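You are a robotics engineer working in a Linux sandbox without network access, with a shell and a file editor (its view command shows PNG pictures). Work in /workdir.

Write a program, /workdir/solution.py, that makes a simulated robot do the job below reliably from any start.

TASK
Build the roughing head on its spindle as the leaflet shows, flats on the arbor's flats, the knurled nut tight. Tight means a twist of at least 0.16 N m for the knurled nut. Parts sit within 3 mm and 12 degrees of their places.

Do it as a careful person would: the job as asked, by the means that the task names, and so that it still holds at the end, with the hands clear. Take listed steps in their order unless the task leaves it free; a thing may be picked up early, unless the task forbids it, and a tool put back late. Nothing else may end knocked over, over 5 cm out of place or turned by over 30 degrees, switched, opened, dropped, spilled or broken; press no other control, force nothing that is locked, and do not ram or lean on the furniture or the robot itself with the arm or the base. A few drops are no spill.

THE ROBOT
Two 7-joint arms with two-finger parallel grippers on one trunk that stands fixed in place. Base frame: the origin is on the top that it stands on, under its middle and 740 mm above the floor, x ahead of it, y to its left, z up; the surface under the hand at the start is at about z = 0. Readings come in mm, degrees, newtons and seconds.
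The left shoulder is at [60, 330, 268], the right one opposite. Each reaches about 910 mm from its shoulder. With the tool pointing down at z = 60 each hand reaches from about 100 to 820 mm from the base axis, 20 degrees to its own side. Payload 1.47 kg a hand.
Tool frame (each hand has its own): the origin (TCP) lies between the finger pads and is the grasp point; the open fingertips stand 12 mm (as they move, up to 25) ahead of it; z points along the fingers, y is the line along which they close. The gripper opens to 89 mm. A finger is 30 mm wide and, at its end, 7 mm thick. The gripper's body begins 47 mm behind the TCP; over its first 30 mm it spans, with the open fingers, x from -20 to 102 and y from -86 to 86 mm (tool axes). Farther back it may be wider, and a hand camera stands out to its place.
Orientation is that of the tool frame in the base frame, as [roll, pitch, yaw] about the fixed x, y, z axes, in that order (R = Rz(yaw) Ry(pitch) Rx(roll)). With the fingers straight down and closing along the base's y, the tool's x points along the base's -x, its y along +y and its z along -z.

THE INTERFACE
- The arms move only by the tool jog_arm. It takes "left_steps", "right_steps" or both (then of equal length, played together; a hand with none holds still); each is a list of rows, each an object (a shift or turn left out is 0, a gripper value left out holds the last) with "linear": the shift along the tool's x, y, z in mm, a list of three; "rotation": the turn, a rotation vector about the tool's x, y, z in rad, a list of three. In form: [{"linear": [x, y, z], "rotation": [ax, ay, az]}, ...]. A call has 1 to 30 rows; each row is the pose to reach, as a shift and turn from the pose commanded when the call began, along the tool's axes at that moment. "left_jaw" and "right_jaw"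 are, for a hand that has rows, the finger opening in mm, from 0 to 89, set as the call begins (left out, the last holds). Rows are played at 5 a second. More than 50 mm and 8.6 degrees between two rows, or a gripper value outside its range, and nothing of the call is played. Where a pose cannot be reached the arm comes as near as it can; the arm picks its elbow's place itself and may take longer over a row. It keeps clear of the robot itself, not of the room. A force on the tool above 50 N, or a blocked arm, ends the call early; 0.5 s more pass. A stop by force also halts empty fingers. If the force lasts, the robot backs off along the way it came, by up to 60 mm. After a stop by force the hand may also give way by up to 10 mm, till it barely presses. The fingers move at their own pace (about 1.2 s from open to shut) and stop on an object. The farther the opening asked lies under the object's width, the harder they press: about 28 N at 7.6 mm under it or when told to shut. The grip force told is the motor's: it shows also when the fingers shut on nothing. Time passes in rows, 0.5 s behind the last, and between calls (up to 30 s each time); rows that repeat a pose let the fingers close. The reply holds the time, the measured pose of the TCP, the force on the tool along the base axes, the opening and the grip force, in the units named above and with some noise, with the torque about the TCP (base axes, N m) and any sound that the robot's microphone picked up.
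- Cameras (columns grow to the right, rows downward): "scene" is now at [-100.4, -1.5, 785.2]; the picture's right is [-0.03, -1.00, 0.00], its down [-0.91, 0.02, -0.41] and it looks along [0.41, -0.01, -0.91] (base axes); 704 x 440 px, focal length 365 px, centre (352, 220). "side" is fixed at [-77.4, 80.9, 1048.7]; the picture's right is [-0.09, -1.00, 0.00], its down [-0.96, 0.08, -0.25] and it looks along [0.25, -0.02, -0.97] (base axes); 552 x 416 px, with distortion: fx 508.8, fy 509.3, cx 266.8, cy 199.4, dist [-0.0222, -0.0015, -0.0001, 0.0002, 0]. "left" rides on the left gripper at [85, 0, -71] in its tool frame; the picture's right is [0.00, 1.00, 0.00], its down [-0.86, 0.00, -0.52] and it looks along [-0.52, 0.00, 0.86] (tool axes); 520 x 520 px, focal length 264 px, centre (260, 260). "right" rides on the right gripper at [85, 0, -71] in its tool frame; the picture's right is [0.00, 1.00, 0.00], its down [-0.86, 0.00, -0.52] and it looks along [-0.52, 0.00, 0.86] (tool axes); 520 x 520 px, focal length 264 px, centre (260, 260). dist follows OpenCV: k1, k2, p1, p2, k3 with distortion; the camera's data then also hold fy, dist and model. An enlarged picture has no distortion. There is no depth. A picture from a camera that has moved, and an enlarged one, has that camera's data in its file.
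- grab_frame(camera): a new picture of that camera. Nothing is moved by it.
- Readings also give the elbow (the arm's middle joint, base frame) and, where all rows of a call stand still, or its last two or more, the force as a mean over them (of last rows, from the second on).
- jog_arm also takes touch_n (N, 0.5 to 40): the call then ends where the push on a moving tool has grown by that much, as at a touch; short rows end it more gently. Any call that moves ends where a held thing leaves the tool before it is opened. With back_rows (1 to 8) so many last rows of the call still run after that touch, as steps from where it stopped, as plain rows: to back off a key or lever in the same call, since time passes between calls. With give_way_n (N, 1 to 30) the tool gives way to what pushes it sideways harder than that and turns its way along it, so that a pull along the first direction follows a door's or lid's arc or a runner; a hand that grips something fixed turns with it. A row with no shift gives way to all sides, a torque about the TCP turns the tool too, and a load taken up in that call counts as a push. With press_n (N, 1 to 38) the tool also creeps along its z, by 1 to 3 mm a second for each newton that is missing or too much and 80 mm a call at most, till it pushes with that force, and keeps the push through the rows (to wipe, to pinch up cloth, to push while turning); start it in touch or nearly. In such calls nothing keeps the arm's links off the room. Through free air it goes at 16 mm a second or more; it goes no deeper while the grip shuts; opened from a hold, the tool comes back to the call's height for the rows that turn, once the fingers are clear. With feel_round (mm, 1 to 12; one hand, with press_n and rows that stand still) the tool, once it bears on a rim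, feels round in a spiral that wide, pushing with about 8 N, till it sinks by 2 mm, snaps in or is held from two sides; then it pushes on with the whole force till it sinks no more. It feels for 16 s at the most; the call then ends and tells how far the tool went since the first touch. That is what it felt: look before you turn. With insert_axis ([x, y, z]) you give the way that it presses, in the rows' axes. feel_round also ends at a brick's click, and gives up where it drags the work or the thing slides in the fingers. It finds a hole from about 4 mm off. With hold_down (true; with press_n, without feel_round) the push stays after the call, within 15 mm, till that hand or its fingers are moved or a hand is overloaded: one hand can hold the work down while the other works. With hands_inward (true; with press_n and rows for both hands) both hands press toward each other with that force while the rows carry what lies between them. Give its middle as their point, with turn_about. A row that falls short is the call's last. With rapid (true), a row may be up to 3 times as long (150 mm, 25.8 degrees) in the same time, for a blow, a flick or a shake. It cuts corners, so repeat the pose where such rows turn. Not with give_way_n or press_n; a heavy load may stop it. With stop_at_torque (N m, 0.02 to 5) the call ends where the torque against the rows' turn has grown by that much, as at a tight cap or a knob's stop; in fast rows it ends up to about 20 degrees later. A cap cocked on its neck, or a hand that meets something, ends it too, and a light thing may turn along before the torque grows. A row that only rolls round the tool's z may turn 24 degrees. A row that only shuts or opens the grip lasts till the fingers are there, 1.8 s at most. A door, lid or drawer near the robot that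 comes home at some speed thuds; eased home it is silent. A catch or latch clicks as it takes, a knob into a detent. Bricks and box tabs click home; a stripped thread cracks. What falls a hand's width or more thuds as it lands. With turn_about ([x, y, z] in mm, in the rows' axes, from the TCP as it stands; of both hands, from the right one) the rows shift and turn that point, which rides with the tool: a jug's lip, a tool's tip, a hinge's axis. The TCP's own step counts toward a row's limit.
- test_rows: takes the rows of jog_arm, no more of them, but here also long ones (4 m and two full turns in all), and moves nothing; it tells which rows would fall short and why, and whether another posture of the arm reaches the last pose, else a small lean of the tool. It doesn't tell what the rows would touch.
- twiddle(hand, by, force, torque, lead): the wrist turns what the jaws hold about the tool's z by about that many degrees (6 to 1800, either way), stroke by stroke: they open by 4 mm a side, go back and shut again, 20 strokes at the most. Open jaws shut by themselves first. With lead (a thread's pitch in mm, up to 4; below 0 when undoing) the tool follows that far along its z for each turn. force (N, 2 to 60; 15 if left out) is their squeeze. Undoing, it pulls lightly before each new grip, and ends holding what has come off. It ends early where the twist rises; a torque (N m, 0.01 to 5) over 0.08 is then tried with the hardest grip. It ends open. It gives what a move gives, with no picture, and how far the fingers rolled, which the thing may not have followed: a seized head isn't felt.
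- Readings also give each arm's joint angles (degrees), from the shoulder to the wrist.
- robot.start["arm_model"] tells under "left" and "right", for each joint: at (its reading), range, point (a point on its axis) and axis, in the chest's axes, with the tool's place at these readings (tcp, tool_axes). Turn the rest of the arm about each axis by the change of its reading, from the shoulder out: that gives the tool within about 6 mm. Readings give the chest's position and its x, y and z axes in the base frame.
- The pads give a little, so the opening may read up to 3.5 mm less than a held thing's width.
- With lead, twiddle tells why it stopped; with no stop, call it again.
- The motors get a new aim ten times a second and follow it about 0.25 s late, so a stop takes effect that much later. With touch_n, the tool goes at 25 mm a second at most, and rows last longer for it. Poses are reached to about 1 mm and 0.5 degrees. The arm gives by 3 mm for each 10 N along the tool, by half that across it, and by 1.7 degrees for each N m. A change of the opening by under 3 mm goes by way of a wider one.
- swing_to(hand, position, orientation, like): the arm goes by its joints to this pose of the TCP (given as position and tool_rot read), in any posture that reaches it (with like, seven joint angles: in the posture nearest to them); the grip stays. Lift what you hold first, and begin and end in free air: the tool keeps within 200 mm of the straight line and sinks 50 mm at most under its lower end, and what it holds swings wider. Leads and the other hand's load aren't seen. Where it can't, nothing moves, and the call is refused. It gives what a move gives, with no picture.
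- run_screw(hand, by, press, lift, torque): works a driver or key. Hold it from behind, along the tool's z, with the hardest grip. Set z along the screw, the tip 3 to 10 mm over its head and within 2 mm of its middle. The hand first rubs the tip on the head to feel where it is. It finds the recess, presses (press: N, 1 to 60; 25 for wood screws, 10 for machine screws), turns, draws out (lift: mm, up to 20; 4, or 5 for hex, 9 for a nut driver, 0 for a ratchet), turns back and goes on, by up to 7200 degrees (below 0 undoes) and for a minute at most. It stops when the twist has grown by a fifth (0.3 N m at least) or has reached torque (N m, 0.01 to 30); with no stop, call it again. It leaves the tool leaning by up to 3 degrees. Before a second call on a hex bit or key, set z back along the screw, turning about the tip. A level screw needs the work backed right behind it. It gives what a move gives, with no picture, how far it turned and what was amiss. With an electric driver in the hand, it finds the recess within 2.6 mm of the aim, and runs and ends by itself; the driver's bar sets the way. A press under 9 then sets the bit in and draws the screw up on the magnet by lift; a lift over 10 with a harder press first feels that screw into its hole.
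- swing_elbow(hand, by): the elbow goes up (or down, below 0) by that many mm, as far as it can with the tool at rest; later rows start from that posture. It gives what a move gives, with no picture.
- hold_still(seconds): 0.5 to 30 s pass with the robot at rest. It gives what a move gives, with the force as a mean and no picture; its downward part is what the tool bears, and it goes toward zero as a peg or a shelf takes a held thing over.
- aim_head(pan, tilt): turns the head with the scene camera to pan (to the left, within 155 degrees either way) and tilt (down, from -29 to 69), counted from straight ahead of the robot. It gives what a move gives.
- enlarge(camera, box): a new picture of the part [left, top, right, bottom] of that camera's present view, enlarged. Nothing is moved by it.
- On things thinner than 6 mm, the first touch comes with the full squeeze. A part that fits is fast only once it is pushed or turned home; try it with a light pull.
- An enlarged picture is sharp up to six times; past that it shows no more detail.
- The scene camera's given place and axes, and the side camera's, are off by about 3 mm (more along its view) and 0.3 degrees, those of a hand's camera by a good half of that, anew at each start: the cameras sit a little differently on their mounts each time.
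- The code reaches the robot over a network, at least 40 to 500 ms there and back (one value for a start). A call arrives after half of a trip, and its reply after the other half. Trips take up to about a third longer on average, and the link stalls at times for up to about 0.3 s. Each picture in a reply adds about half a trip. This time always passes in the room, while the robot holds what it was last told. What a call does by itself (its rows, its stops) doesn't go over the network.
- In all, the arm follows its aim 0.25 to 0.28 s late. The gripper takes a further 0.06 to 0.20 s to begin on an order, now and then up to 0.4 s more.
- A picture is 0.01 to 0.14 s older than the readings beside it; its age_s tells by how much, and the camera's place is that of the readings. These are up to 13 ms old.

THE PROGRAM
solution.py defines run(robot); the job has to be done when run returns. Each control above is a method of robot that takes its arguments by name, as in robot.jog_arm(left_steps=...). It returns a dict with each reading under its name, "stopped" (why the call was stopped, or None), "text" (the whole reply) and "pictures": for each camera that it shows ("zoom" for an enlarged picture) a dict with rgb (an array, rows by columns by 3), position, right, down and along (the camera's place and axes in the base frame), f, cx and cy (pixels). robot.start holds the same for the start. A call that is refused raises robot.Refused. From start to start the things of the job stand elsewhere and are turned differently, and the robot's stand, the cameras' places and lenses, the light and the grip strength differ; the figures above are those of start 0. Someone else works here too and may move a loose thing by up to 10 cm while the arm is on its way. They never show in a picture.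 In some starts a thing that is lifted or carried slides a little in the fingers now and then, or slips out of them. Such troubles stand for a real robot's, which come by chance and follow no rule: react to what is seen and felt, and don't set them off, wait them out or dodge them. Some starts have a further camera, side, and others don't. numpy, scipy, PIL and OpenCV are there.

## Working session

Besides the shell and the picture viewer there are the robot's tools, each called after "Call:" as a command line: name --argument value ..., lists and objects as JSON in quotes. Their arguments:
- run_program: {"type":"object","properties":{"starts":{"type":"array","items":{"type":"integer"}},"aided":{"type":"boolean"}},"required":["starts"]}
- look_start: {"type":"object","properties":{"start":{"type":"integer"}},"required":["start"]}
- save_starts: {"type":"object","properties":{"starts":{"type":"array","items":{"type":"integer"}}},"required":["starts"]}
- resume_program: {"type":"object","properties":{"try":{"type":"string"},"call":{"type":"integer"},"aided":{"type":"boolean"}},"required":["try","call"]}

Start 0 reads:
time: 0.0
left_position: [343.2, 310.5, 342.0]
left_tool_rot: [180.0, 0.0, -180.0]
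left_ft_force: [0.3, -0.4, -0.6]
left_torque: [0.01, 0.0, 0.01]
left_opening: 88.9
left_gripper_force: 0.1
left_joint angles: [55.2, -48.3, -31.5, 129.9, -23.0, 93.5, -148.5]
left_elbow: [-27.1, 503.2, 494.5]
right_position: [317.9, -39.5, 403.3]
right_tool_rot: [-180.0, 0.0, 180.0]
right_ft_force: [1.3, 0.8, 0.2]
right_torque: [0.02, 0.02, 0.0]
right_opening: 88.9
right_gripper_force: 0.2
right_joint angles: [43.8, -15.6, 3.7, 104.2, 1.0, 91.4, -132.6]
right_elbow: [37.7, -346.1, 564.5]
chest position: [-0.1, -0.1, 268.0]
chest axes: [[1.0, 0.0, 0.0], [0.0, 1.0, 0.0], [0.0, 0.0, 1.0]]
head pan, tilt: [-1.4, 65.8]
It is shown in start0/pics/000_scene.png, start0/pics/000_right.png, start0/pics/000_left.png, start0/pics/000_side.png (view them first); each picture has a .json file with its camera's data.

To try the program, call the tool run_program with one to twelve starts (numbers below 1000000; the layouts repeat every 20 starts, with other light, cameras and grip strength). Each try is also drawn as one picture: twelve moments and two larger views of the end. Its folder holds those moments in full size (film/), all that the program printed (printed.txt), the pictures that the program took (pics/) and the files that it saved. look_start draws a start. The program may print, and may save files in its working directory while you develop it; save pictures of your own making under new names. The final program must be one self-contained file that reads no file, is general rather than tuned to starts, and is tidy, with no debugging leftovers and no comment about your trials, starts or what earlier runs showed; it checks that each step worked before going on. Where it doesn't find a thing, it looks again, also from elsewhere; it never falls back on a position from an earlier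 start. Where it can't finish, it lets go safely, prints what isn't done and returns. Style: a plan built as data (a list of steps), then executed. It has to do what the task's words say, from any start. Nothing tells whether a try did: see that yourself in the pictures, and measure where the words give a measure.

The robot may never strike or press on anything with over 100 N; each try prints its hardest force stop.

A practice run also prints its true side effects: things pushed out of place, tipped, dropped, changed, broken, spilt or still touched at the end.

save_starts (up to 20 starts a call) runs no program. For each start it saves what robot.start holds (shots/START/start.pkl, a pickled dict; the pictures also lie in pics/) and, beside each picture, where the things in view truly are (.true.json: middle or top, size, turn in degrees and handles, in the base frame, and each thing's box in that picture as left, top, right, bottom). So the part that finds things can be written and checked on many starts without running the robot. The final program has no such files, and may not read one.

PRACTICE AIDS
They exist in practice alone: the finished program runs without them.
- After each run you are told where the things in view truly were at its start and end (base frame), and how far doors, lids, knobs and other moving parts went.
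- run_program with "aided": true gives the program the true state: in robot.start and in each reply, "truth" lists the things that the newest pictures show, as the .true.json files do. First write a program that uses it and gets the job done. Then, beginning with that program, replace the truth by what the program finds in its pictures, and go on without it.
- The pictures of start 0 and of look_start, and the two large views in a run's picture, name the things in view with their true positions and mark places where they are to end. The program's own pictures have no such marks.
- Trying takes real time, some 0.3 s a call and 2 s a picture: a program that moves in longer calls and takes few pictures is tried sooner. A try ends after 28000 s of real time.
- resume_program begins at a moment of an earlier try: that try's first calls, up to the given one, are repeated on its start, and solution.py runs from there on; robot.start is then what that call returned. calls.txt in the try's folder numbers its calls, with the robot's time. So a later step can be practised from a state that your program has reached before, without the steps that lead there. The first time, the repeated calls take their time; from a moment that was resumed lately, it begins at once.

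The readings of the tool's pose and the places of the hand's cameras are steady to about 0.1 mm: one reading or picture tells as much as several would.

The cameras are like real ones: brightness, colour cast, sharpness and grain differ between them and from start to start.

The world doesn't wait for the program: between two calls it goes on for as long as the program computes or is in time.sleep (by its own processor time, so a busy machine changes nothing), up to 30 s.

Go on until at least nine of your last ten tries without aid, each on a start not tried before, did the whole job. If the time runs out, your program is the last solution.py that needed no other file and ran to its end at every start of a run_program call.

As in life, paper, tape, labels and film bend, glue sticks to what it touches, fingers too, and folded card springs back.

```bash
cd /workdir; ls -laR . | head -50; cat start0/pics/*.json; nproc; free -g; python -V
```

```text
.:
total 16
drwxr-xr-x  4 agent agent 4096 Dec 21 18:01 .
drwxr-xr-x 22 root  root  4096 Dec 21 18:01 ..
drwxr-xr-x  2 agent agent 4096 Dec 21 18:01 pics
drwxr-xr-x  3 agent agent 4096 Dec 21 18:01 start0

./pics:
total 8
drwxr-xr-x 2 agent agent 4096 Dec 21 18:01 .
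drwxr-xr-x 4 agent agent 4096 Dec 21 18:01 ..

./start0:
total 12
drwxr-xr-x 3 agent agent 4096 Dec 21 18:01 .
drwxr-xr-x 4 agent agent 4096 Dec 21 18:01 ..
drwxr-xr-x 2 agent agent 4096 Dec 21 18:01 pics

./start0/pics:
total 1324
drwxr-xr-x 2 agent agent   4096 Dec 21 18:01 .
drwxr-xr-x 3 agent agent   4096 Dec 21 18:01 ..
-rw-r--r-- 1 agent agent    193 Jan  1  1970 000_left.json
-rw-r--r-- 1 agent agent 314894 Jan  1  1970 000_left.png
-rw-r--r-- 1 agent agent    193 Jan  1  1970 000_right.json
-rw-r--r-- 1 agent agent 340678 Jan  1  1970 000_right.png
-rw-r--r-- 1 agent agent    195 Jan  1  1970 000_scene.json
-rw-r--r-- 1 agent agent 393068 Jan  1  1970 000_scene.png
-rw-r--r-- 1 agent agent    273 Jan  1  1970 000_side.json
-rw-r--r-- 1 agent agent 277221 Jan  1  1970 000_side.png
{"position": [258.7, 310.8, 413.1], "right": [-0.0004, 1.0, 0.0015], "down": [0.8567, -0.0004, 0.5158], "along": [0.5158, 0.0015, -0.8567], "f": 264.2, "cx": 260.0, "cy": 260.0, "age_s": 0.021}{"position": [233.0, -39.0, 474.1], "right": [-0.0003, 1.0, 0.0012], "down": [0.8567, -0.0004, 0.5158], "along": [0.5158, 0.0012, -0.8567], "f": 264.2, "cx": 260.0, "cy": 260.0, "age_s": 0.039}{"position": [-100.4, -1.5, 785.2], "right": [-0.025, -0.9997, 0.0], "down": [-0.9119, 0.0228, -0.4097], "along": [0.4096, -0.0102, -0.9122], "f": 365.1, "cx": 352.0, "cy": 220.0, "age_s": 0.043}{"position": [-77.4, 80.9, 1048.7], "right": [-0.087, -0.9962, 0.0], "down": [-0.965, 0.0843, -0.2482], "along": [0.2473, -0.0216, -0.9687], "f": 508.8, "cx": 266.8, "cy": 199.4, "fy": 509.3, "dist": [-0.0222, -0.0015, -0.0001, 0.0002, 0], "model": "radial", "age_s": 0.04}2
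               total        used        free      shared  buff/cache   available
Mem:               3           0           3           0           0           3
Swap:              0           0           0
Python 3.13.15
```

View /workdir/start0/pics/000_scene.png

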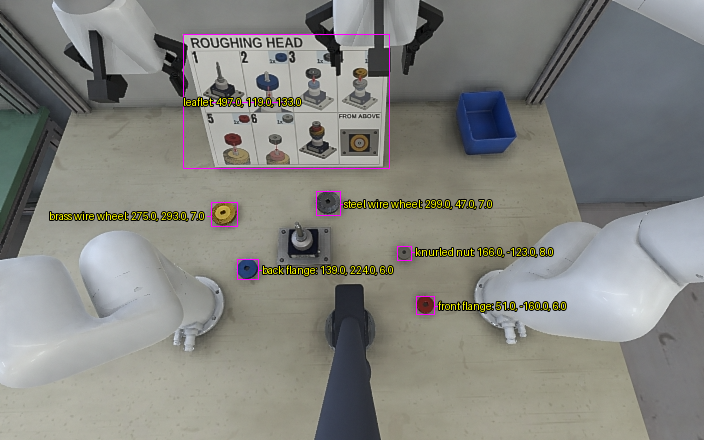

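View /workdir/start0/pics/000_right.png

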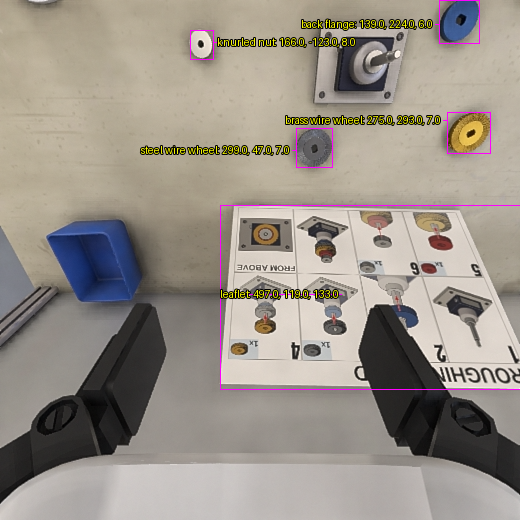

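View /workdir/start0/pics/000_left.png

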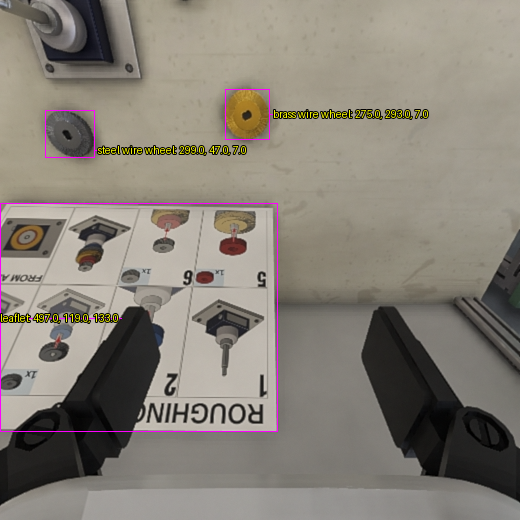

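View /workdir/start0/pics/000_side.png

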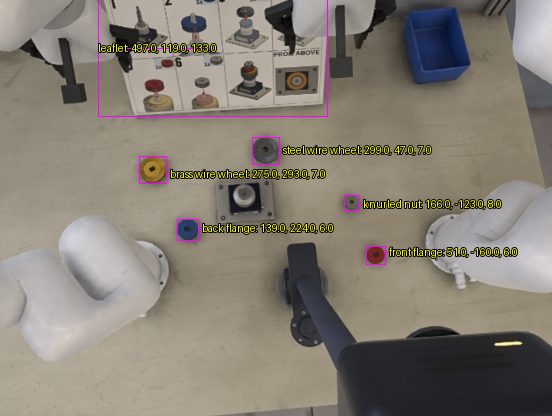

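Call:
save_starts --starts '[0,1,2,3,4,5,6,7,8,9,10,11,12,13,14,15,16,17,18,19]'

```text
shots/0: start.pkl, pics/000_scene.true.json, pics/000_right.true.json, pics/000_left.true.json, pics/000_side.true.json
shots/1: start.pkl, pics/000_scene.true.json, pics/000_right.true.json, pics/000_left.true.json, pics/000_side.true.json
shots/2: start.pkl, pics/000_scene.true.json, pics/000_right.true.json, pics/000_left.true.json, pics/000_side.true.json
shots/3: start.pkl, pics/000_scene.true.json, pics/000_right.true.json, pics/000_left.true.json, pics/000_side.true.json
shots/4: start.pkl, pics/000_scene.true.json, pics/000_right.true.json, pics/000_left.true.json, pics/000_side.true.json
shots/5: start.pkl, pics/000_scene.true.json, pics/000_right.true.json, pics/000_left.true.json, pics/000_side.true.json
shots/6: start.pkl, pics/000_scene.true.json, pics/000_right.true.json, pics/000_left.true.json, pics/000_side.true.json
shots/7: start.pkl, pics/000_scene.true.json, pics/000_right.true.json, pics/000_left.true.json, pics/000_side.true.json
shots/8: start.pkl, pics/000_scene.true.json, pics/000_right.true.json, pics/000_left.true.json, pics/000_side.true.json
shots/9: start.pkl, pics/000_scene.true.json, pics/000_right.true.json, pics/000_left.true.json, pics/000_side.true.json
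shots/10: start.pkl, pics/000_scene.true.json, pics/000_right.true.json, pics/000_left.true.json, pics/000_side.true.json
shots/11: start.pkl, pics/000_scene.true.json, pics/000_right.true.json, pics/000_left.true.json, pics/000_side.true.json
shots/12: start.pkl, pics/000_scene.true.json, pics/000_right.true.json, pics/000_left.true.json, pics/000_side.true.json
shots/13: start.pkl, pics/000_scene.true.json, pics/000_right.true.json, pics/000_left.true.json, pics/000_side.true.json
shots/14: start.pkl, pics/000_scene.true.json, pics/000_right.true.json, pics/000_left.true.json, pics/000_side.true.json
shots/15: start.pkl, pics/000_scene.true.json, pics/000_right.true.json, pics/000_left.true.json, pics/000_side.true.json
shots/16: start.pkl, pics/000_scene.true.json, pics/000_right.true.json, pics/000_left.true.json, pics/000_side.true.json
shots/17: start.pkl, pics/000_scene.true.json, pics/000_right.true.json, pics/000_left.true.json, pics/000_side.true.json
shots/18: start.pkl, pics/000_scene.true.json, pics/000_right.true.json, pics/000_left.true.json, pics/000_side.true.json
shots/19: start.pkl, pics/000_scene.true.json, pics/000_right.true.json, pics/000_left.true.json, pics/000_side.true.json
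```

```bash
cd /workdir; ls shots/0 shots/0/pics; cat shots/0/pics/000_scene.true.json; echo; python -c "
import pickle
s=pickle.load(open('shots/0/start.pkl','rb'))
for k,v in s.items():
    if k!='pictures': print(k, repr(v))
for k,v in s['pictures'].items(): print(k,{a:(b if a!='rgb' else b.shape) for a,b in v.items()})
"; pip list 2>/dev/null
```

```text
shots/0:
pics
start.pkl

shots/0/pics:
000_left.json
000_left.png
000_left.true.json
000_right.json
000_right.png
000_right.true.json
000_scene.json
000_scene.png
000_scene.true.json
000_side.json
000_side.png
000_side.true.json
{"time_s": 0.0, "things": [{"name": "back flange", "centre": [139.0, 224.0, 6.0], "size": [44.0, 44.0, 11.0], "yaw": -109.0, "tilt": 0, "foot_top_z": [0.0, 11.0], "box": [237, 259, 258, 279]}, {"name": "steel wire wheel", "centre": [299.0, 47.0, 7.0], "size": [58.0, 58.0, 13.0], "yaw": -162.0, "tilt": 0, "foot_top_z": [0.0, 13.0], "box": [316, 191, 340, 215]}, {"name": "brass wire wheel", "centre": [275.0, 293.0, 7.0], "size": [58.0, 58.0, 13.0], "yaw": -64.0, "tilt": 0, "foot_top_z": [0.0, 13.0], "box": [211, 202, 237, 226]}, {"name": "front flange", "centre": [51.0, -160.0, 6.0], "size": [36.0, 36.0, 11.0], "yaw": 101.0, "tilt": 0, "foot_top_z": [0.0, 11.0], "box": [416, 296, 434, 314]}, {"name": "knurled nut", "centre": [166.0, -123.0, 8.0], "size": [30.0, 30.0, 16.0], "yaw": 132.0, "tilt": 0, "foot_top_z": [0.0, 16.0], "box": [397, 246, 411, 260]}, {"name": "leaflet", "centre": [497.0, 119.0, 133.0], "size": [420.0, 193.0, 265.0], "yaw": -91.0, "tilt": 0, "foot_top_z": [0.0, 265.0], "box": [183, 34, 389, 168]}]}
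stopped None
text 'time: 0.0\nleft_position: [343.2, 310.5, 342.0]\nleft_tool_rot: [180.0, 0.0, -180.0]\nleft_ft_force: [0.3, -0.4, -0.6]\nleft_torque: [0.01, 0.0, 0.01]\nleft_opening: 88.9\nleft_gripper_force: 0.1\nleft_joint angles: [55.2, -48.3, -31.5, 129.9, -23.0, 93.5, -148.5]\nleft_elbow: [-27.1, 503.2, 494.5]\nright_position: [317.9, -39.5, 403.3]\nright_tool_rot: [-180.0, 0.0, 180.0]\nright_ft_force: [1.3, 0.8, 0.2]\nright_torque: [0.02, 0.02, 0.0]\nright_opening: 88.9\nright_gripper_force: 0.2\nright_joint angles: [43.8, -15.6, 3.7, 104.2, 1.0, 91.4, -132.6]\nright_elbow: [37.7, -346.1, 564.5]\nchest position: [-0.1, -0.1, 268.0]\nchest axes: [[1.0, 0.0, 0.0], [0.0, 1.0, 0.0], [0.0, 0.0, 1.0]]\nhead pan, tilt: [-1.4, 65.8]'
time 0.0
left_position [343.2, 310.5, 342.0]
left_tool_rot [180.0, 0.0, -180.0]
left_ft_force [0.3, -0.4, -0.6]
left_torque [0.01, 0.0, 0.01]
left_opening 88.9
left_gripper_force 0.1
left_joint angles [55.2, -48.3, -31.5, 129.9, -23.0, 93.5, -148.5]
left_elbow [-27.1, 503.2, 494.5]
right_position [317.9, -39.5, 403.3]
right_tool_rot [-180.0, 0.0, 180.0]
right_ft_force [1.3, 0.8, 0.2]
right_torque [0.02, 0.02, 0.0]
right_opening 88.9
right_gripper_force 0.2
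right_joint angles [43.8, -15.6, 3.7, 104.2, 1.0, 91.4, -132.6]
right_elbow [37.7, -346.1, 564.5]
chest position [-0.1, -0.1, 268.0]
chest axes [[1.0, 0.0, 0.0], [0.0, 1.0, 0.0], [0.0, 0.0, 1.0]]
head pan, tilt [-1.4, 65.8]
arm_model {'left': {'at': [55.19, -48.27, -31.52, 129.87, -23.01, 93.53, -148.5], 'range': [[-175.0, 175.0], [-116.0, 118.0], [-175.0, 175.0], [-3.0, 181.0], [-175.0, 175.0], [-95.0, 178.0], [-175.0, 175.0]], 'point': [[60.0, 330.0, 0.0], [60.0, 330.0, 0.0], [-64.8, 509.5, 195.1], [-25.3, 500.7, 228.5], [278.3, 350.3, 320.7], [278.3, 350.3, 320.7], [343.1, 310.6, 223.8]], 'axis': [[0.0, 0.0, -1.0], [0.8211, 0.5708, 0.0], [0.426, -0.6127, -0.6656], [0.5013, 0.7723, -0.3901], [-0.8511, 0.5214, -0.0615], [0.5224, 0.8527, 0.0], [-0.0001, 0.0, 1.0]], 'slides': [False, False, False, False, False, False, False], 'tcp': [343.1, 310.6, 74.0], 'tool_axes': [[-1.0, -0.0001, -0.0001], [-0.0001, 1.0, 0.0], [0.0001, 0.0, -1.0]]}, 'right': {'at': [43.84, -15.63, 3.69, 104.19, 1.0, 91.4, -132.57], 'range': [[-175.0, 175.0], [-116.0, 118.0], [-175.0, 175.0], [-3.0, 181.0], [-175.0, 175.0], [-95.0, 178.0], [-175.0, 175.0]], 'point': [[60.0, -330.0, 0.0], [60.0, -330.0, 0.0], [3.1, -384.7, 282.2], [37.1, -347.3, 296.3], [266.5, -95.6, 382.2], [266.5, -95.6, 382.2], [317.9, -39.7, 285.2]], 'axis': [[0.0, 0.0, 1.0], [-0.6927, 0.7212, 0.0], [-0.1943, -0.1866, 0.963], [-0.736, 0.6768, -0.0173], [0.6764, 0.7362, 0.0245], [-0.7364, 0.6766, 0.0001], [0.0, 0.0001, -1.0]], 'slides': [False, False, False, False, False, False, False], 'tcp': [317.9, -39.6, 135.4], 'tool_axes': [[-1.0, 0.0, 0.0], [0.0, 1.0, 0.0001], [0.0, 0.0001, -1.0]]}}
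scene {'position': array([-100.4,   -1.5,  785.2]), 'right': array([-0.025 , -0.9997,  0.    ]), 'down': array([-0.9119,  0.0228, -0.4097]), 'along': array([ 0.4096, -0.0102, -0.9122]), 'f': 365.1, 'cx': 352.0, 'cy': 220.0, 'age_s': 0.043, 'rgb': (440, 704, 3)}
right {'position': array([233. , -39. , 474.1]), 'right': array([-3.0e-04,  1.0e+00,  1.2e-03]), 'down': array([ 8.567e-01, -4.000e-04,  5.158e-01]), 'along': array([ 0.5158,  0.0012, -0.8567]), 'f': 264.2, 'cx': 260.0, 'cy': 260.0, 'age_s': 0.039, 'rgb': (520, 520, 3)}
left {'position': array([258.7, 310.8, 413.1]), 'right': array([-4.0e-04,  1.0e+00,  1.5e-03]), 'down': array([ 8.567e-01, -4.000e-04,  5.158e-01]), 'along': array([ 0.5158,  0.0015, -0.8567]), 'f': 264.2, 'cx': 260.0, 'cy': 260.0, 'age_s': 0.021, 'rgb': (520, 520, 3)}
side {'position': array([ -77.4,   80.9, 1048.7]), 'right': array([-0.087 , -0.9962,  0.    ]), 'down': array([-0.965 ,  0.0843, -0.2482]), 'along': array([ 0.2473, -0.0216, -0.9687]), 'f': 508.8, 'cx': 266.8, 'cy': 199.4, 'fy': 509.3, 'dist': array([-0.0222, -0.0015, -0.0001,  0.0002,  0.    ]), 'model': 'radial', 'age_s': 0.04, 'rgb': (416, 552, 3)}
```

```bash
cd /workdir; mkdir -p v; python -c "
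import cv2,numpy as np
for g in range(4):
    ims=[cv2.imread(f'shots/{i}/pics/000_scene.png') for i in range(g*6,min(20,g*6+6))]
    while len(ims)<6: ims.append(ims[0]*0)
    cv2.imwrite(f'v/scenes{g}.png',np.vstack([np.hstack(ims[i:i+2]) for i in (0,2,4)]))
"
```

```text
(no output)
```

View /workdir/v/scenes0.png

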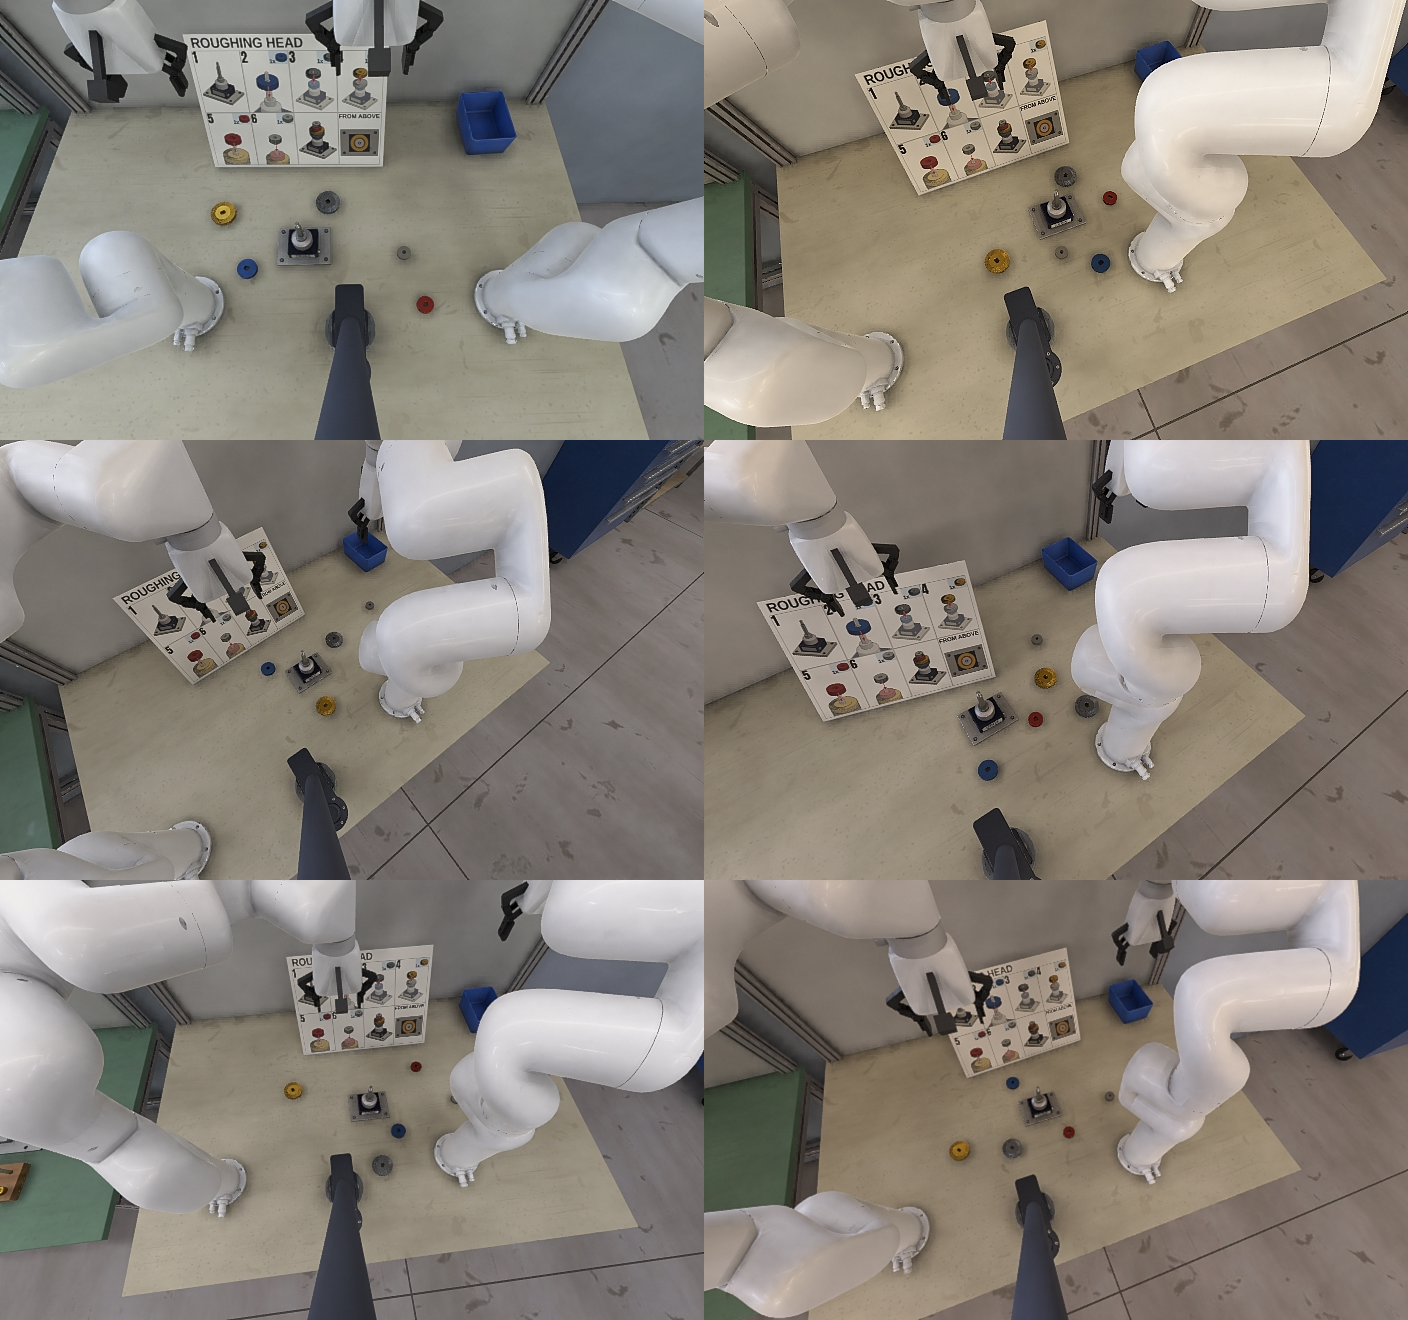

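View /workdir/v/scenes1.png

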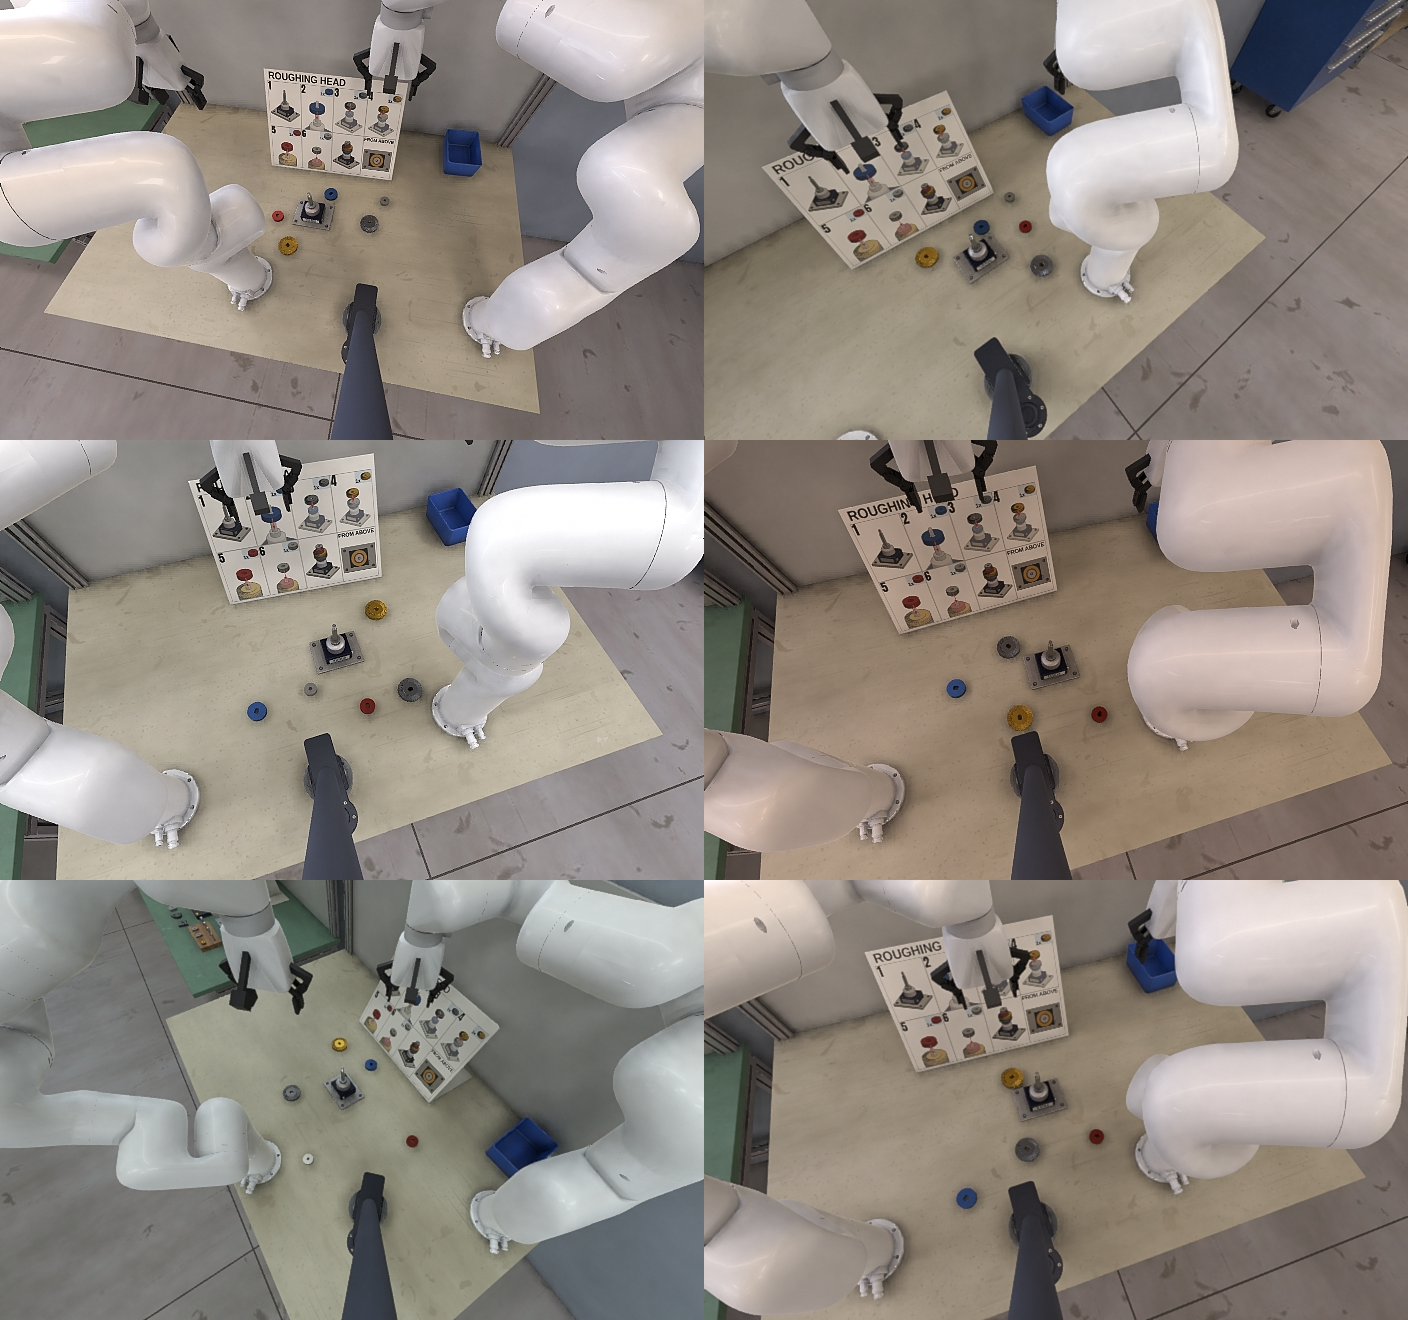

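View /workdir/v/scenes2.png

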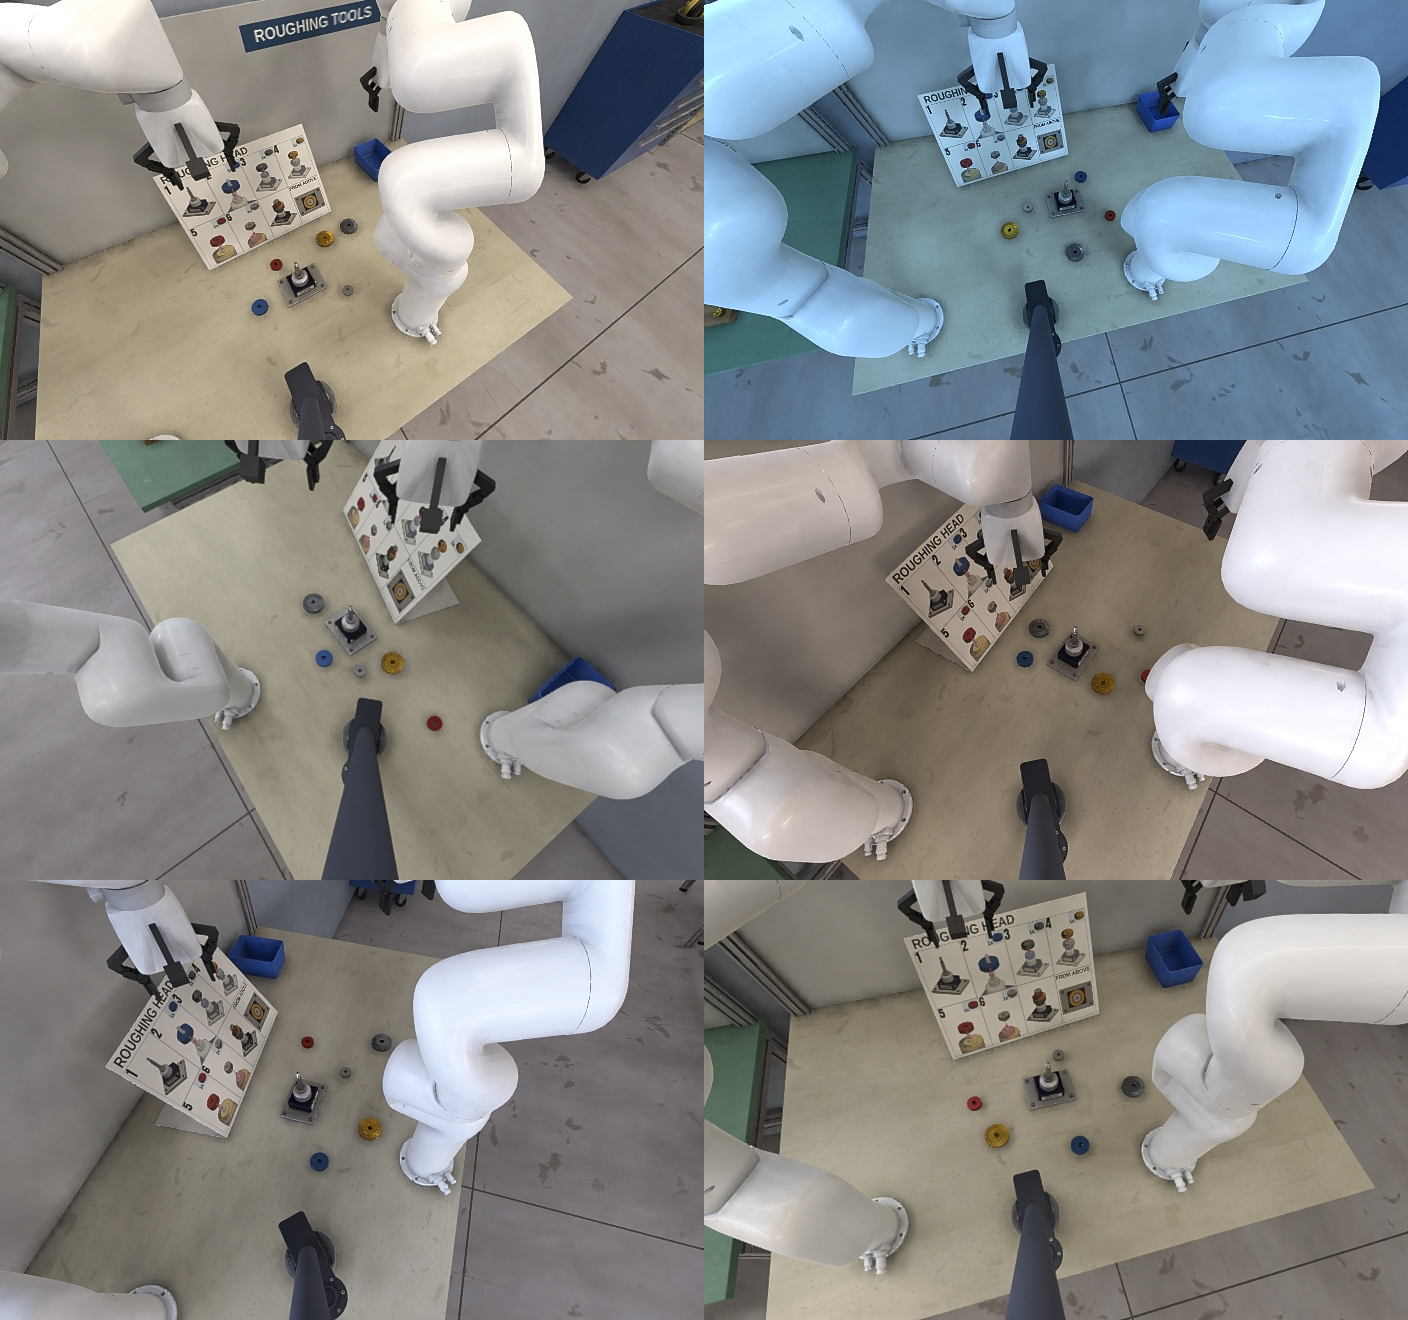

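```bash
cd /workdir; python -c "
import pickle,json,glob
for i in range(20):
    s=pickle.load(open(f'shots/{i}/start.pkl','rb'))
    print(i,s['left_position'],s['right_position'],s['head pan, tilt'],s['chest position'],list(s['pictures']))
    T={}
    for f in glob.glob(f'shots/{i}/pics/*.true.json'):
        for t in json.load(open(f))['things']: T[t['name']]=t
    print('    ','; '.join(f\"{n[:7]} {[int(c) for c in t['centre']]} {[int(c) for c in t['size']]} {t['yaw']:.0f}\" for n,t in sorted(T.items())))
"; python -c "
import numpy,scipy,cv2,PIL;print(numpy.__version__,scipy.__version__,cv2.__version__,PIL.__version__)"
```

```text
0 [343.2, 310.5, 342.0] [317.9, -39.5, 403.3] [-1.4, 65.8] [-0.1, -0.1, 268.0] ['scene', 'right', 'left', 'side']
     back fl [139, 224, 6] [44, 44, 11] -109; brass w [275, 293, 7] [58, 58, 13] -64; front f [51, -160, 6] [36, 36, 11] 101; knurled [166, -123, 8] [30, 30, 16] 132; leaflet [497, 119, 133] [420, 193, 265] -91; steel w [299, 47, 7] [58, 58, 13] -162
1 [388.5, -49.1, 322.9] [404.6, -438.6, 409.5] [-20.6, 65.6] [-0.2, 0.1, 267.8] ['scene', 'right', 'left', 'side']
     back fl [88, -201, 6] [44, 44, 11] 109; brass w [179, 22, 7] [58, 58, 13] -161; front f [237, -293, 6] [36, 36, 11] -162; knurled [144, -125, 8] [30, 30, 16] -66; leaflet [522, -48, 133] [420, 193, 265] -88; parts b [550, -600, 35] [110, 150, 70] -87; steel w [336, -212, 7] [58, 58, 13] -30
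2 [315.1, -57.1, 375.2] [347.8, -438.2, 353.3] [-35.3, 61.2] [0.1, 0.0, 268.0] ['scene', 'right', 'left', 'side']
     back fl [373, -53, 6] [44, 44, 11] -94; brass w [164, -134, 7] [58, 58, 13] 104; front f [283, -492, 6] [36, 36, 11] -8; knurled [386, -464, 8] [30, 30, 16] -155; leaflet [570, -42, 133] [420, 193, 265] -86; parts b [600, -600, 35] [110, 150, 70] -87; steel w [342, -282, 7] [58, 58, 13] -32
3 [462.7, -1.3, 327.9] [374.2, -520.0, 365.5] [-33.6, 56.5] [-0.1, 0.0, 268.1] ['scene', 'right', 'left', 'side']
     back fl [177, -43, 6] [44, 44, 11] 96; brass w [306, -275, 7] [58, 58, 13] 12; front f [222, -194, 6] [36, 36, 11] -11; knurled [421, -320, 8] [30, 30, 16] -33; leaflet [531, 5, 133] [420, 193, 265] -106; parts b [600, -550, 35] [110, 150, 70] -87; steel w [183, -317, 7] [58, 58, 13] 165
4 [390.0, -34.4, 293.0] [422.0, -438.0, 417.6] [-6.7, 64.5] [0.2, 0.1, 267.9] ['scene', 'right', 'left', 'side']
     back fl [149, -177, 6] [44, 44, 11] -2; brass w [320, 131, 7] [58, 58, 13] -160; front f [363, -278, 6] [36, 36, 11] 69; knurled [230, -375, 8] [30, 30, 16] -95; leaflet [550, -117, 133] [420, 193, 265] -90; parts b [550, -550, 35] [110, 150, 70] -87; steel w [53, -113, 7] [58, 58, 13] -15
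5 [317.8, 38.9, 402.0] [483.2, -444.1, 324.2] [-18.4, 61.1] [0.1, 0.2, 268.1] ['scene', 'right', 'left', 'side']
     back fl [407, -42, 6] [44, 44, 11] 157; brass w [231, 161, 7] [58, 58, 13] 44; front f [185, -159, 6] [36, 36, 11] -76; knurled [258, -324, 8] [30, 30, 16] -42; leaflet [587, -104, 133] [420, 193, 265] -85; parts b [600, -550, 35] [110, 150, 70] -87; steel w [190, 14, 7] [58, 58, 13] 25
6 [375.5, 504.7, 326.8] [462.3, 20.9, 354.9] [10.1, 63.2] [0.0, 0.1, 268.2] ['scene', 'right', 'left', 'side']
     back fl [374, 162, 6] [44, 44, 11] -33; brass w [172, 251, 7] [58, 58, 13] 56; front f [264, 310, 6] [36, 36, 11] -142; knurled [376, -15, 8] [30, 30, 16] 1; leaflet [556, 184, 133] [420, 193, 265] -88; parts b [600, -250, 35] [110, 150, 70] -87; steel w [289, 21, 7] [58, 58, 13] -82
7 [390.9, -24.7, 373.5] [371.6, -469.4, 328.5] [-37.5, 59.4] [-0.1, 0.1, 268.0] ['scene', 'right', 'left', 'side']
     back fl [368, -148, 6] [44, 44, 11] -80; brass w [377, 12, 7] [58, 58, 13] 29; front f [296, -245, 6] [36, 36, 11] 79; knurled [402, -264, 8] [30, 30, 16] 151; leaflet [551, -32, 133] [420, 193, 265] -92; parts b [600, -550, 35] [110, 150, 70] -87; steel w [175, -212, 7] [58, 58, 13] -146
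8 [462.5, -17.0, 323.8] [433.3, -448.2, 406.7] [-17.3, 64.3] [0.0, -0.1, 268.1] ['scene', 'right', 'left', 'side']
     back fl [196, 118, 6] [44, 44, 11] -27; brass w [377, -235, 7] [58, 58, 13] -122; front f [132, -130, 6] [36, 36, 11] 172; knurled [210, -13, 8] [30, 30, 16] 45; leaflet [590, -85, 133] [420, 193, 265] -94; parts b [600, -550, 35] [110, 150, 70] -87; steel w [140, -239, 7] [58, 58, 13] 101
9 [391.2, 17.6, 400.5] [371.2, -354.6, 327.4] [-15.9, 64.9] [-0.0, -0.2, 268.1] ['scene', 'right', 'left', 'side']
     back fl [246, 129, 6] [44, 44, 11] -106; brass w [136, 2, 7] [58, 58, 13] -6; front f [95, -173, 6] [36, 36, 11] 160; knurled [287, -449, 8] [30, 30, 16] 35; leaflet [536, 38, 133] [420, 193, 265] -87; parts b [550, -550, 35] [110, 150, 70] -87; steel w [318, -13, 7] [58, 58, 13] 31
10 [290.8, 262.1, 402.9] [462.8, 0.6, 314.9] [12.9, 61.7] [-0.1, -0.2, 267.9] ['scene', 'right', 'left', 'side']
     back fl [464, 79, 6] [44, 44, 11] -167; brass w [528, 208, 7] [58, 58, 13] 65; front f [217, -94, 6] [36, 36, 11] -180; knurled [95, 193, 8] [30, 30, 16] -107; leaflet [575, -53, 133] [420, 193, 265] -136; steel w [297, 312, 7] [58, 58, 13] 107
11 [389.4, -42.9, 292.9] [367.3, -387.5, 323.2] [-18.3, 63.8] [-0.0, 0.1, 268.0] ['scene', 'right', 'left', 'side']
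     back fl [105, 124, 6] [44, 44, 11] -49; brass w [370, -50, 7] [58, 58, 13] 113; front f [151, -200, 6] [36, 36, 11] 72; knurled [253, -367, 8] [30, 30, 16] 150; leaflet [556, -27, 133] [420, 193, 265] -91; parts b [600, -550, 35] [110, 150, 70] -87; steel w [171, -34, 7] [58, 58, 13] -138
12 [391.6, -4.4, 409.9] [429.7, -453.8, 403.8] [-30.0, 53.0] [0.0, 0.1, 267.9] ['scene', 'right', 'left', 'side']
     back fl [285, 28, 6] [44, 44, 11] -134; brass w [395, -228, 7] [58, 58, 13] -165; front f [386, -59, 6] [36, 36, 11] -175; knurled [205, -204, 8] [30, 30, 16] 123; leaflet [573, -86, 133] [420, 193, 265] -87; parts b [600, -550, 35] [110, 150, 70] -87; steel w [400, -319, 7] [58, 58, 13] -82
13 [390.9, -24.5, 392.6] [353.9, -430.8, 341.9] [-12.9, 63.3] [0.0, 0.1, 268.1] ['scene', 'right', 'left', 'side']
     back fl [432, -231, 6] [44, 44, 11] -44; brass w [278, 48, 7] [58, 58, 13] 166; front f [259, -285, 6] [36, 36, 11] 125; knurled [345, -24, 8] [30, 30, 16] -55; leaflet [609, 8, 133] [420, 193, 265] -82; steel w [159, -139, 7] [58, 58, 13] -125
14 [338.8, 196.6, 401.2] [318.4, -37.0, 374.4] [9.6, 69.0] [-0.2, 0.0, 268.1] ['scene', 'right', 'left', 'side']
     back fl [185, 131, 6] [44, 44, 11] 113; brass w [201, -42, 7] [58, 58, 13] -84; front f [66, -160, 6] [36, 36, 11] -19; knurled [164, 35, 8] [30, 30, 16] 26; leaflet [542, -16, 133] [420, 193, 265] -151; steel w [338, 191, 7] [58, 58, 13] -22
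15 [389.7, -37.1, 293.0] [325.9, -416.0, 386.7] [-11.9, 60.5] [0.1, -0.0, 268.1] ['scene', 'right', 'left', 'side']
     back fl [361, -22, 6] [44, 44, 11] 81; brass w [250, -203, 7] [58, 58, 13] -42; front f [246, -321, 6] [36, 36, 11] 21; knurled [382, -341, 8] [30, 30, 16] 21; leaflet [573, 49, 133] [420, 193, 265] -41; steel w [448, -76, 7] [58, 58, 13] 72
16 [462.5, -16.8, 365.3] [417.0, -449.4, 409.0] [-29.5, 60.5] [-0.1, 0.1, 267.9] ['scene', 'right', 'left', 'side']
     back fl [179, -107, 6] [44, 44, 11] 50; brass w [193, -254, 7] [58, 58, 13] 177; front f [514, -240, 6] [36, 36, 11] -142; knurled [367, -282, 8] [30, 30, 16] -104; leaflet [567, -3, 133] [420, 193, 265] -41; steel w [408, -423, 7] [58, 58, 13] 59
17 [462.6, 12.2, 350.2] [454.9, -475.6, 331.7] [-14.6, 64.5] [-0.0, -0.0, 268.0] ['scene', 'right', 'left', 'side']
     back fl [129, -135, 6] [44, 44, 11] -33; brass w [200, 49, 7] [58, 58, 13] 32; front f [297, 88, 6] [36, 36, 11] 22; knurled [377, -147, 8] [30, 30, 16] 13; leaflet [556, -75, 133] [420, 193, 265] -83; parts b [600, -550, 35] [110, 150, 70] -87; steel w [243, -307, 7] [58, 58, 13] 76
18 [367.3, 389.6, 320.4] [388.9, 45.6, 352.0] [14.3, 61.1] [0.0, -0.1, 268.0] ['scene', 'right', 'left', 'side']
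     back fl [416, 323, 6] [44, 44, 11] -146; brass w [165, 213, 7] [58, 58, 13] 135; front f [303, -154, 6] [36, 36, 11] 72; knurled [216, -81, 8] [30, 30, 16] 85; leaflet [578, 211, 133] [420, 193, 265] -86; steel w [251, 314, 7] [58, 58, 13] 8
19 [461.9, -29.6, 321.6] [392.9, -479.2, 375.4] [-17.1, 60.9] [-0.2, 0.1, 268.2] ['scene', 'right', 'left', 'side']
     back fl [322, 104, 6] [44, 44, 11] -121; brass w [219, -104, 7] [58, 58, 13] -149; front f [400, -396, 6] [36, 36, 11] -178; knurled [199, -203, 8] [30, 30, 16] -52; leaflet [638, -130, 133] [420, 193, 265] -87; steel w [480, -168, 7] [58, 58, 13] -105
2.3.5 1.16.1 4.12.0 12.3.0
```

```bash
cd /workdir; cat > solution.py <<'EOF'
import numpy as np
def run(robot):
    print([m for m in dir(robot) if not m.startswith('_')])
    r=robot.enlarge(camera="scene", box=[180,30,392,172]); print(r['text'], r.keys(), {k:{a:(b if a!='rgb' else b.shape) for a,b in v.items()} for k,v in r['pictures'].items()})
    for box in ([185,45,290,115],[285,45,390,115],[195,105,300,172],[290,105,390,172],[265,210,345,275]):
        r=robot.enlarge(camera="scene", box=box)
    for box in ([215,200,375,300],[350,200,510,300],[215,280,375,380],[350,280,510,380],[305,10,415,110],[280,115,350,180],[435,100,505,165],[425,0,495,60],[175,20,225,70]):
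        r=robot.enlarge(camera="right", box=box); print({k:{a:(b if a!='rgb' else b.shape) for a,b in v.items()} for k,v in r['pictures'].items()})
    print(robot.start.get('truth'))
EOF
```

```text
(no output)
```

Call:
run_program --starts '[0]' --aided true

```text
start 0: the program ran to its end; ended at 2 s after 15 calls; force stops 0; side effects: none; picture: runs/002_start0/film.png
truly, at the start (base frame, mm): back flange middle [139.0, 224.0, 6.0], turned -109.0 degrees; steel wire wheel middle [299.0, 47.0, 7.0], turned -162.0 degrees; brass wire wheel middle [275.0, 293.0, 7.0], turned -64.0 degrees; front flange middle [51.0, -160.0, 6.0], turned 101.0 degrees; knurled nut middle [166.0, -123.0, 8.0], turned 132.0 degrees; leaflet middle [497.0, 119.0, 133.0], turned -91.0 degrees
truly, at the end (base frame, mm): back flange middle [139.0, 224.0, 6.0], turned -109.0 degrees; steel wire wheel middle [299.0, 47.0, 7.0], turned -162.0 degrees; brass wire wheel middle [275.0, 293.0, 7.0], turned -64.0 degrees; front flange middle [51.0, -160.0, 6.0], turned 101.0 degrees; knurled nut middle [166.0, -123.0, 8.0], turned 132.0 degrees; leaflet middle [497.0, 119.0, 133.0], turned -91.0 degrees
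}
{'zoom': {'position': array([233. , -39. , 474.1]), 'right': array([-3.0e-04,  1.0e+00,  1.2e-03]), 'down': array([ 8.567e-01, -4.000e-04,  5.158e-01]), 'along': array([ 0.5158,  0.0012, -0.8567]), 'f': 858.6, 'cx': -292.5, 'cy': 32.5, 'age_s': 0.044, 'rgb': (520, 520, 3)}}
{'zoom': {'position': array([233. , -39. , 474.1]), 'right': array([-3.0e-04,  1.0e+00,  1.2e-03]), 'down': array([ 8.567e-01, -4.000e-04,  5.158e-01]), 'along': array([ 0.5158,  0.0012, -0.8567]), 'f': 1248.9, 'cx': -212.7, 'cy': 1205.5, 'age_s': 0.028, 'rgb': (520, 520, 3)}}
{'zoom': {'position': array([233. , -39. , 474.1]), 'right': array([-3.0e-04,  1.0e+00,  1.3e-03]), 'down': array([ 8.567e-01, -4.000e-04,  5.158e-01]), 'along': array([ 0.5158,  0.0012, -0.8567]), 'f': 1962.6, 'cx': -148.6, 'cy': 1095.7, 'age_s': 0.015, 'rgb': (520, 520, 3)}}
{'zoom': {'position': array([233. , -39. , 474.1]), 'right': array([-3.0e-04,  1.0e+00,  1.2e-03]), 'down': array([ 8.567e-01, -4.000e-04,  5.158e-01]), 'along': array([ 0.5158,  0.0012, -0.8567]), 'f': 1962.6, 'cx': -1300.0, 'cy': 1207.1, 'age_s': 0.045, 'rgb': (520, 520, 3)}}
{'zoom': {'position': array([233. , -39. , 474.1]), 'right': array([-3.0e-04,  1.0e+00,  1.2e-03]), 'down': array([ 8.567e-01, -4.000e-04,  5.158e-01]), 'along': array([ 0.5158,  0.0012, -0.8567]), 'f': 1962.6, 'cx': -1225.7, 'cy': 1931.4, 'age_s': 0.019, 'rgb': (520, 520, 3)}}
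{'zoom': {'position': array([233. , -39. , 474.1]), 'right': array([-3.0e-04,  1.0e+00,  1.2e-03]), 'down': array([ 8.567e-01, -4.000e-04,  5.158e-01]), 'along': array([ 0.5158,  0.0012, -0.8567]), 'f': 2747.6, 'cx': 884.0, 'cy': 2496.0, 'age_s': 0.016, 'rgb': (520, 520, 3)}}
[{'name': 'back flange', 'centre': [139.0, 224.0, 6.0], 'size': [44.0, 44.0, 11.0], 'yaw': -109.0, 'tilt': 0, 'foot_top_z': [0.0, 11.0]}, {'name': 'steel wire wheel', 'centre': [299.0, 47.0, 7.0], 'size': [58.0, 58.0, 13.0], 'yaw': -162.0, 'tilt': 0, 'foot_top_z': [0.0, 13.0]}, {'name': 'brass wire wheel', 'centre': [275.0, 293.0, 7.0], 'size': [58.0, 58.0, 13.0], 'yaw': -64.0, 'tilt': 0, 'foot_top_z': [0.0, 13.0]}, {'name': 'front flange', 'centre': [51.0, -160.0, 6.0], 'size': [36.0, 36.0, 11.0], 'yaw': 101.0, 'tilt': 0, 'foot_top_z': [0.0, 11.0]}, {'name': 'knurled nut', 'centre': [166.0, -123.0, 8.0], 'size': [30.0, 30.0, 16.0], 'yaw': 132.0, 'tilt': 0, 'foot_top_z': [0.0, 16.0]}, {'name': 'leaflet', 'centre': [497.0, 119.0, 133.0], 'size': [420.0, 193.0, 265.0], 'yaw': -91.0, 'tilt': 0, 'foot_top_z': [0.0, 265.0]}]
```

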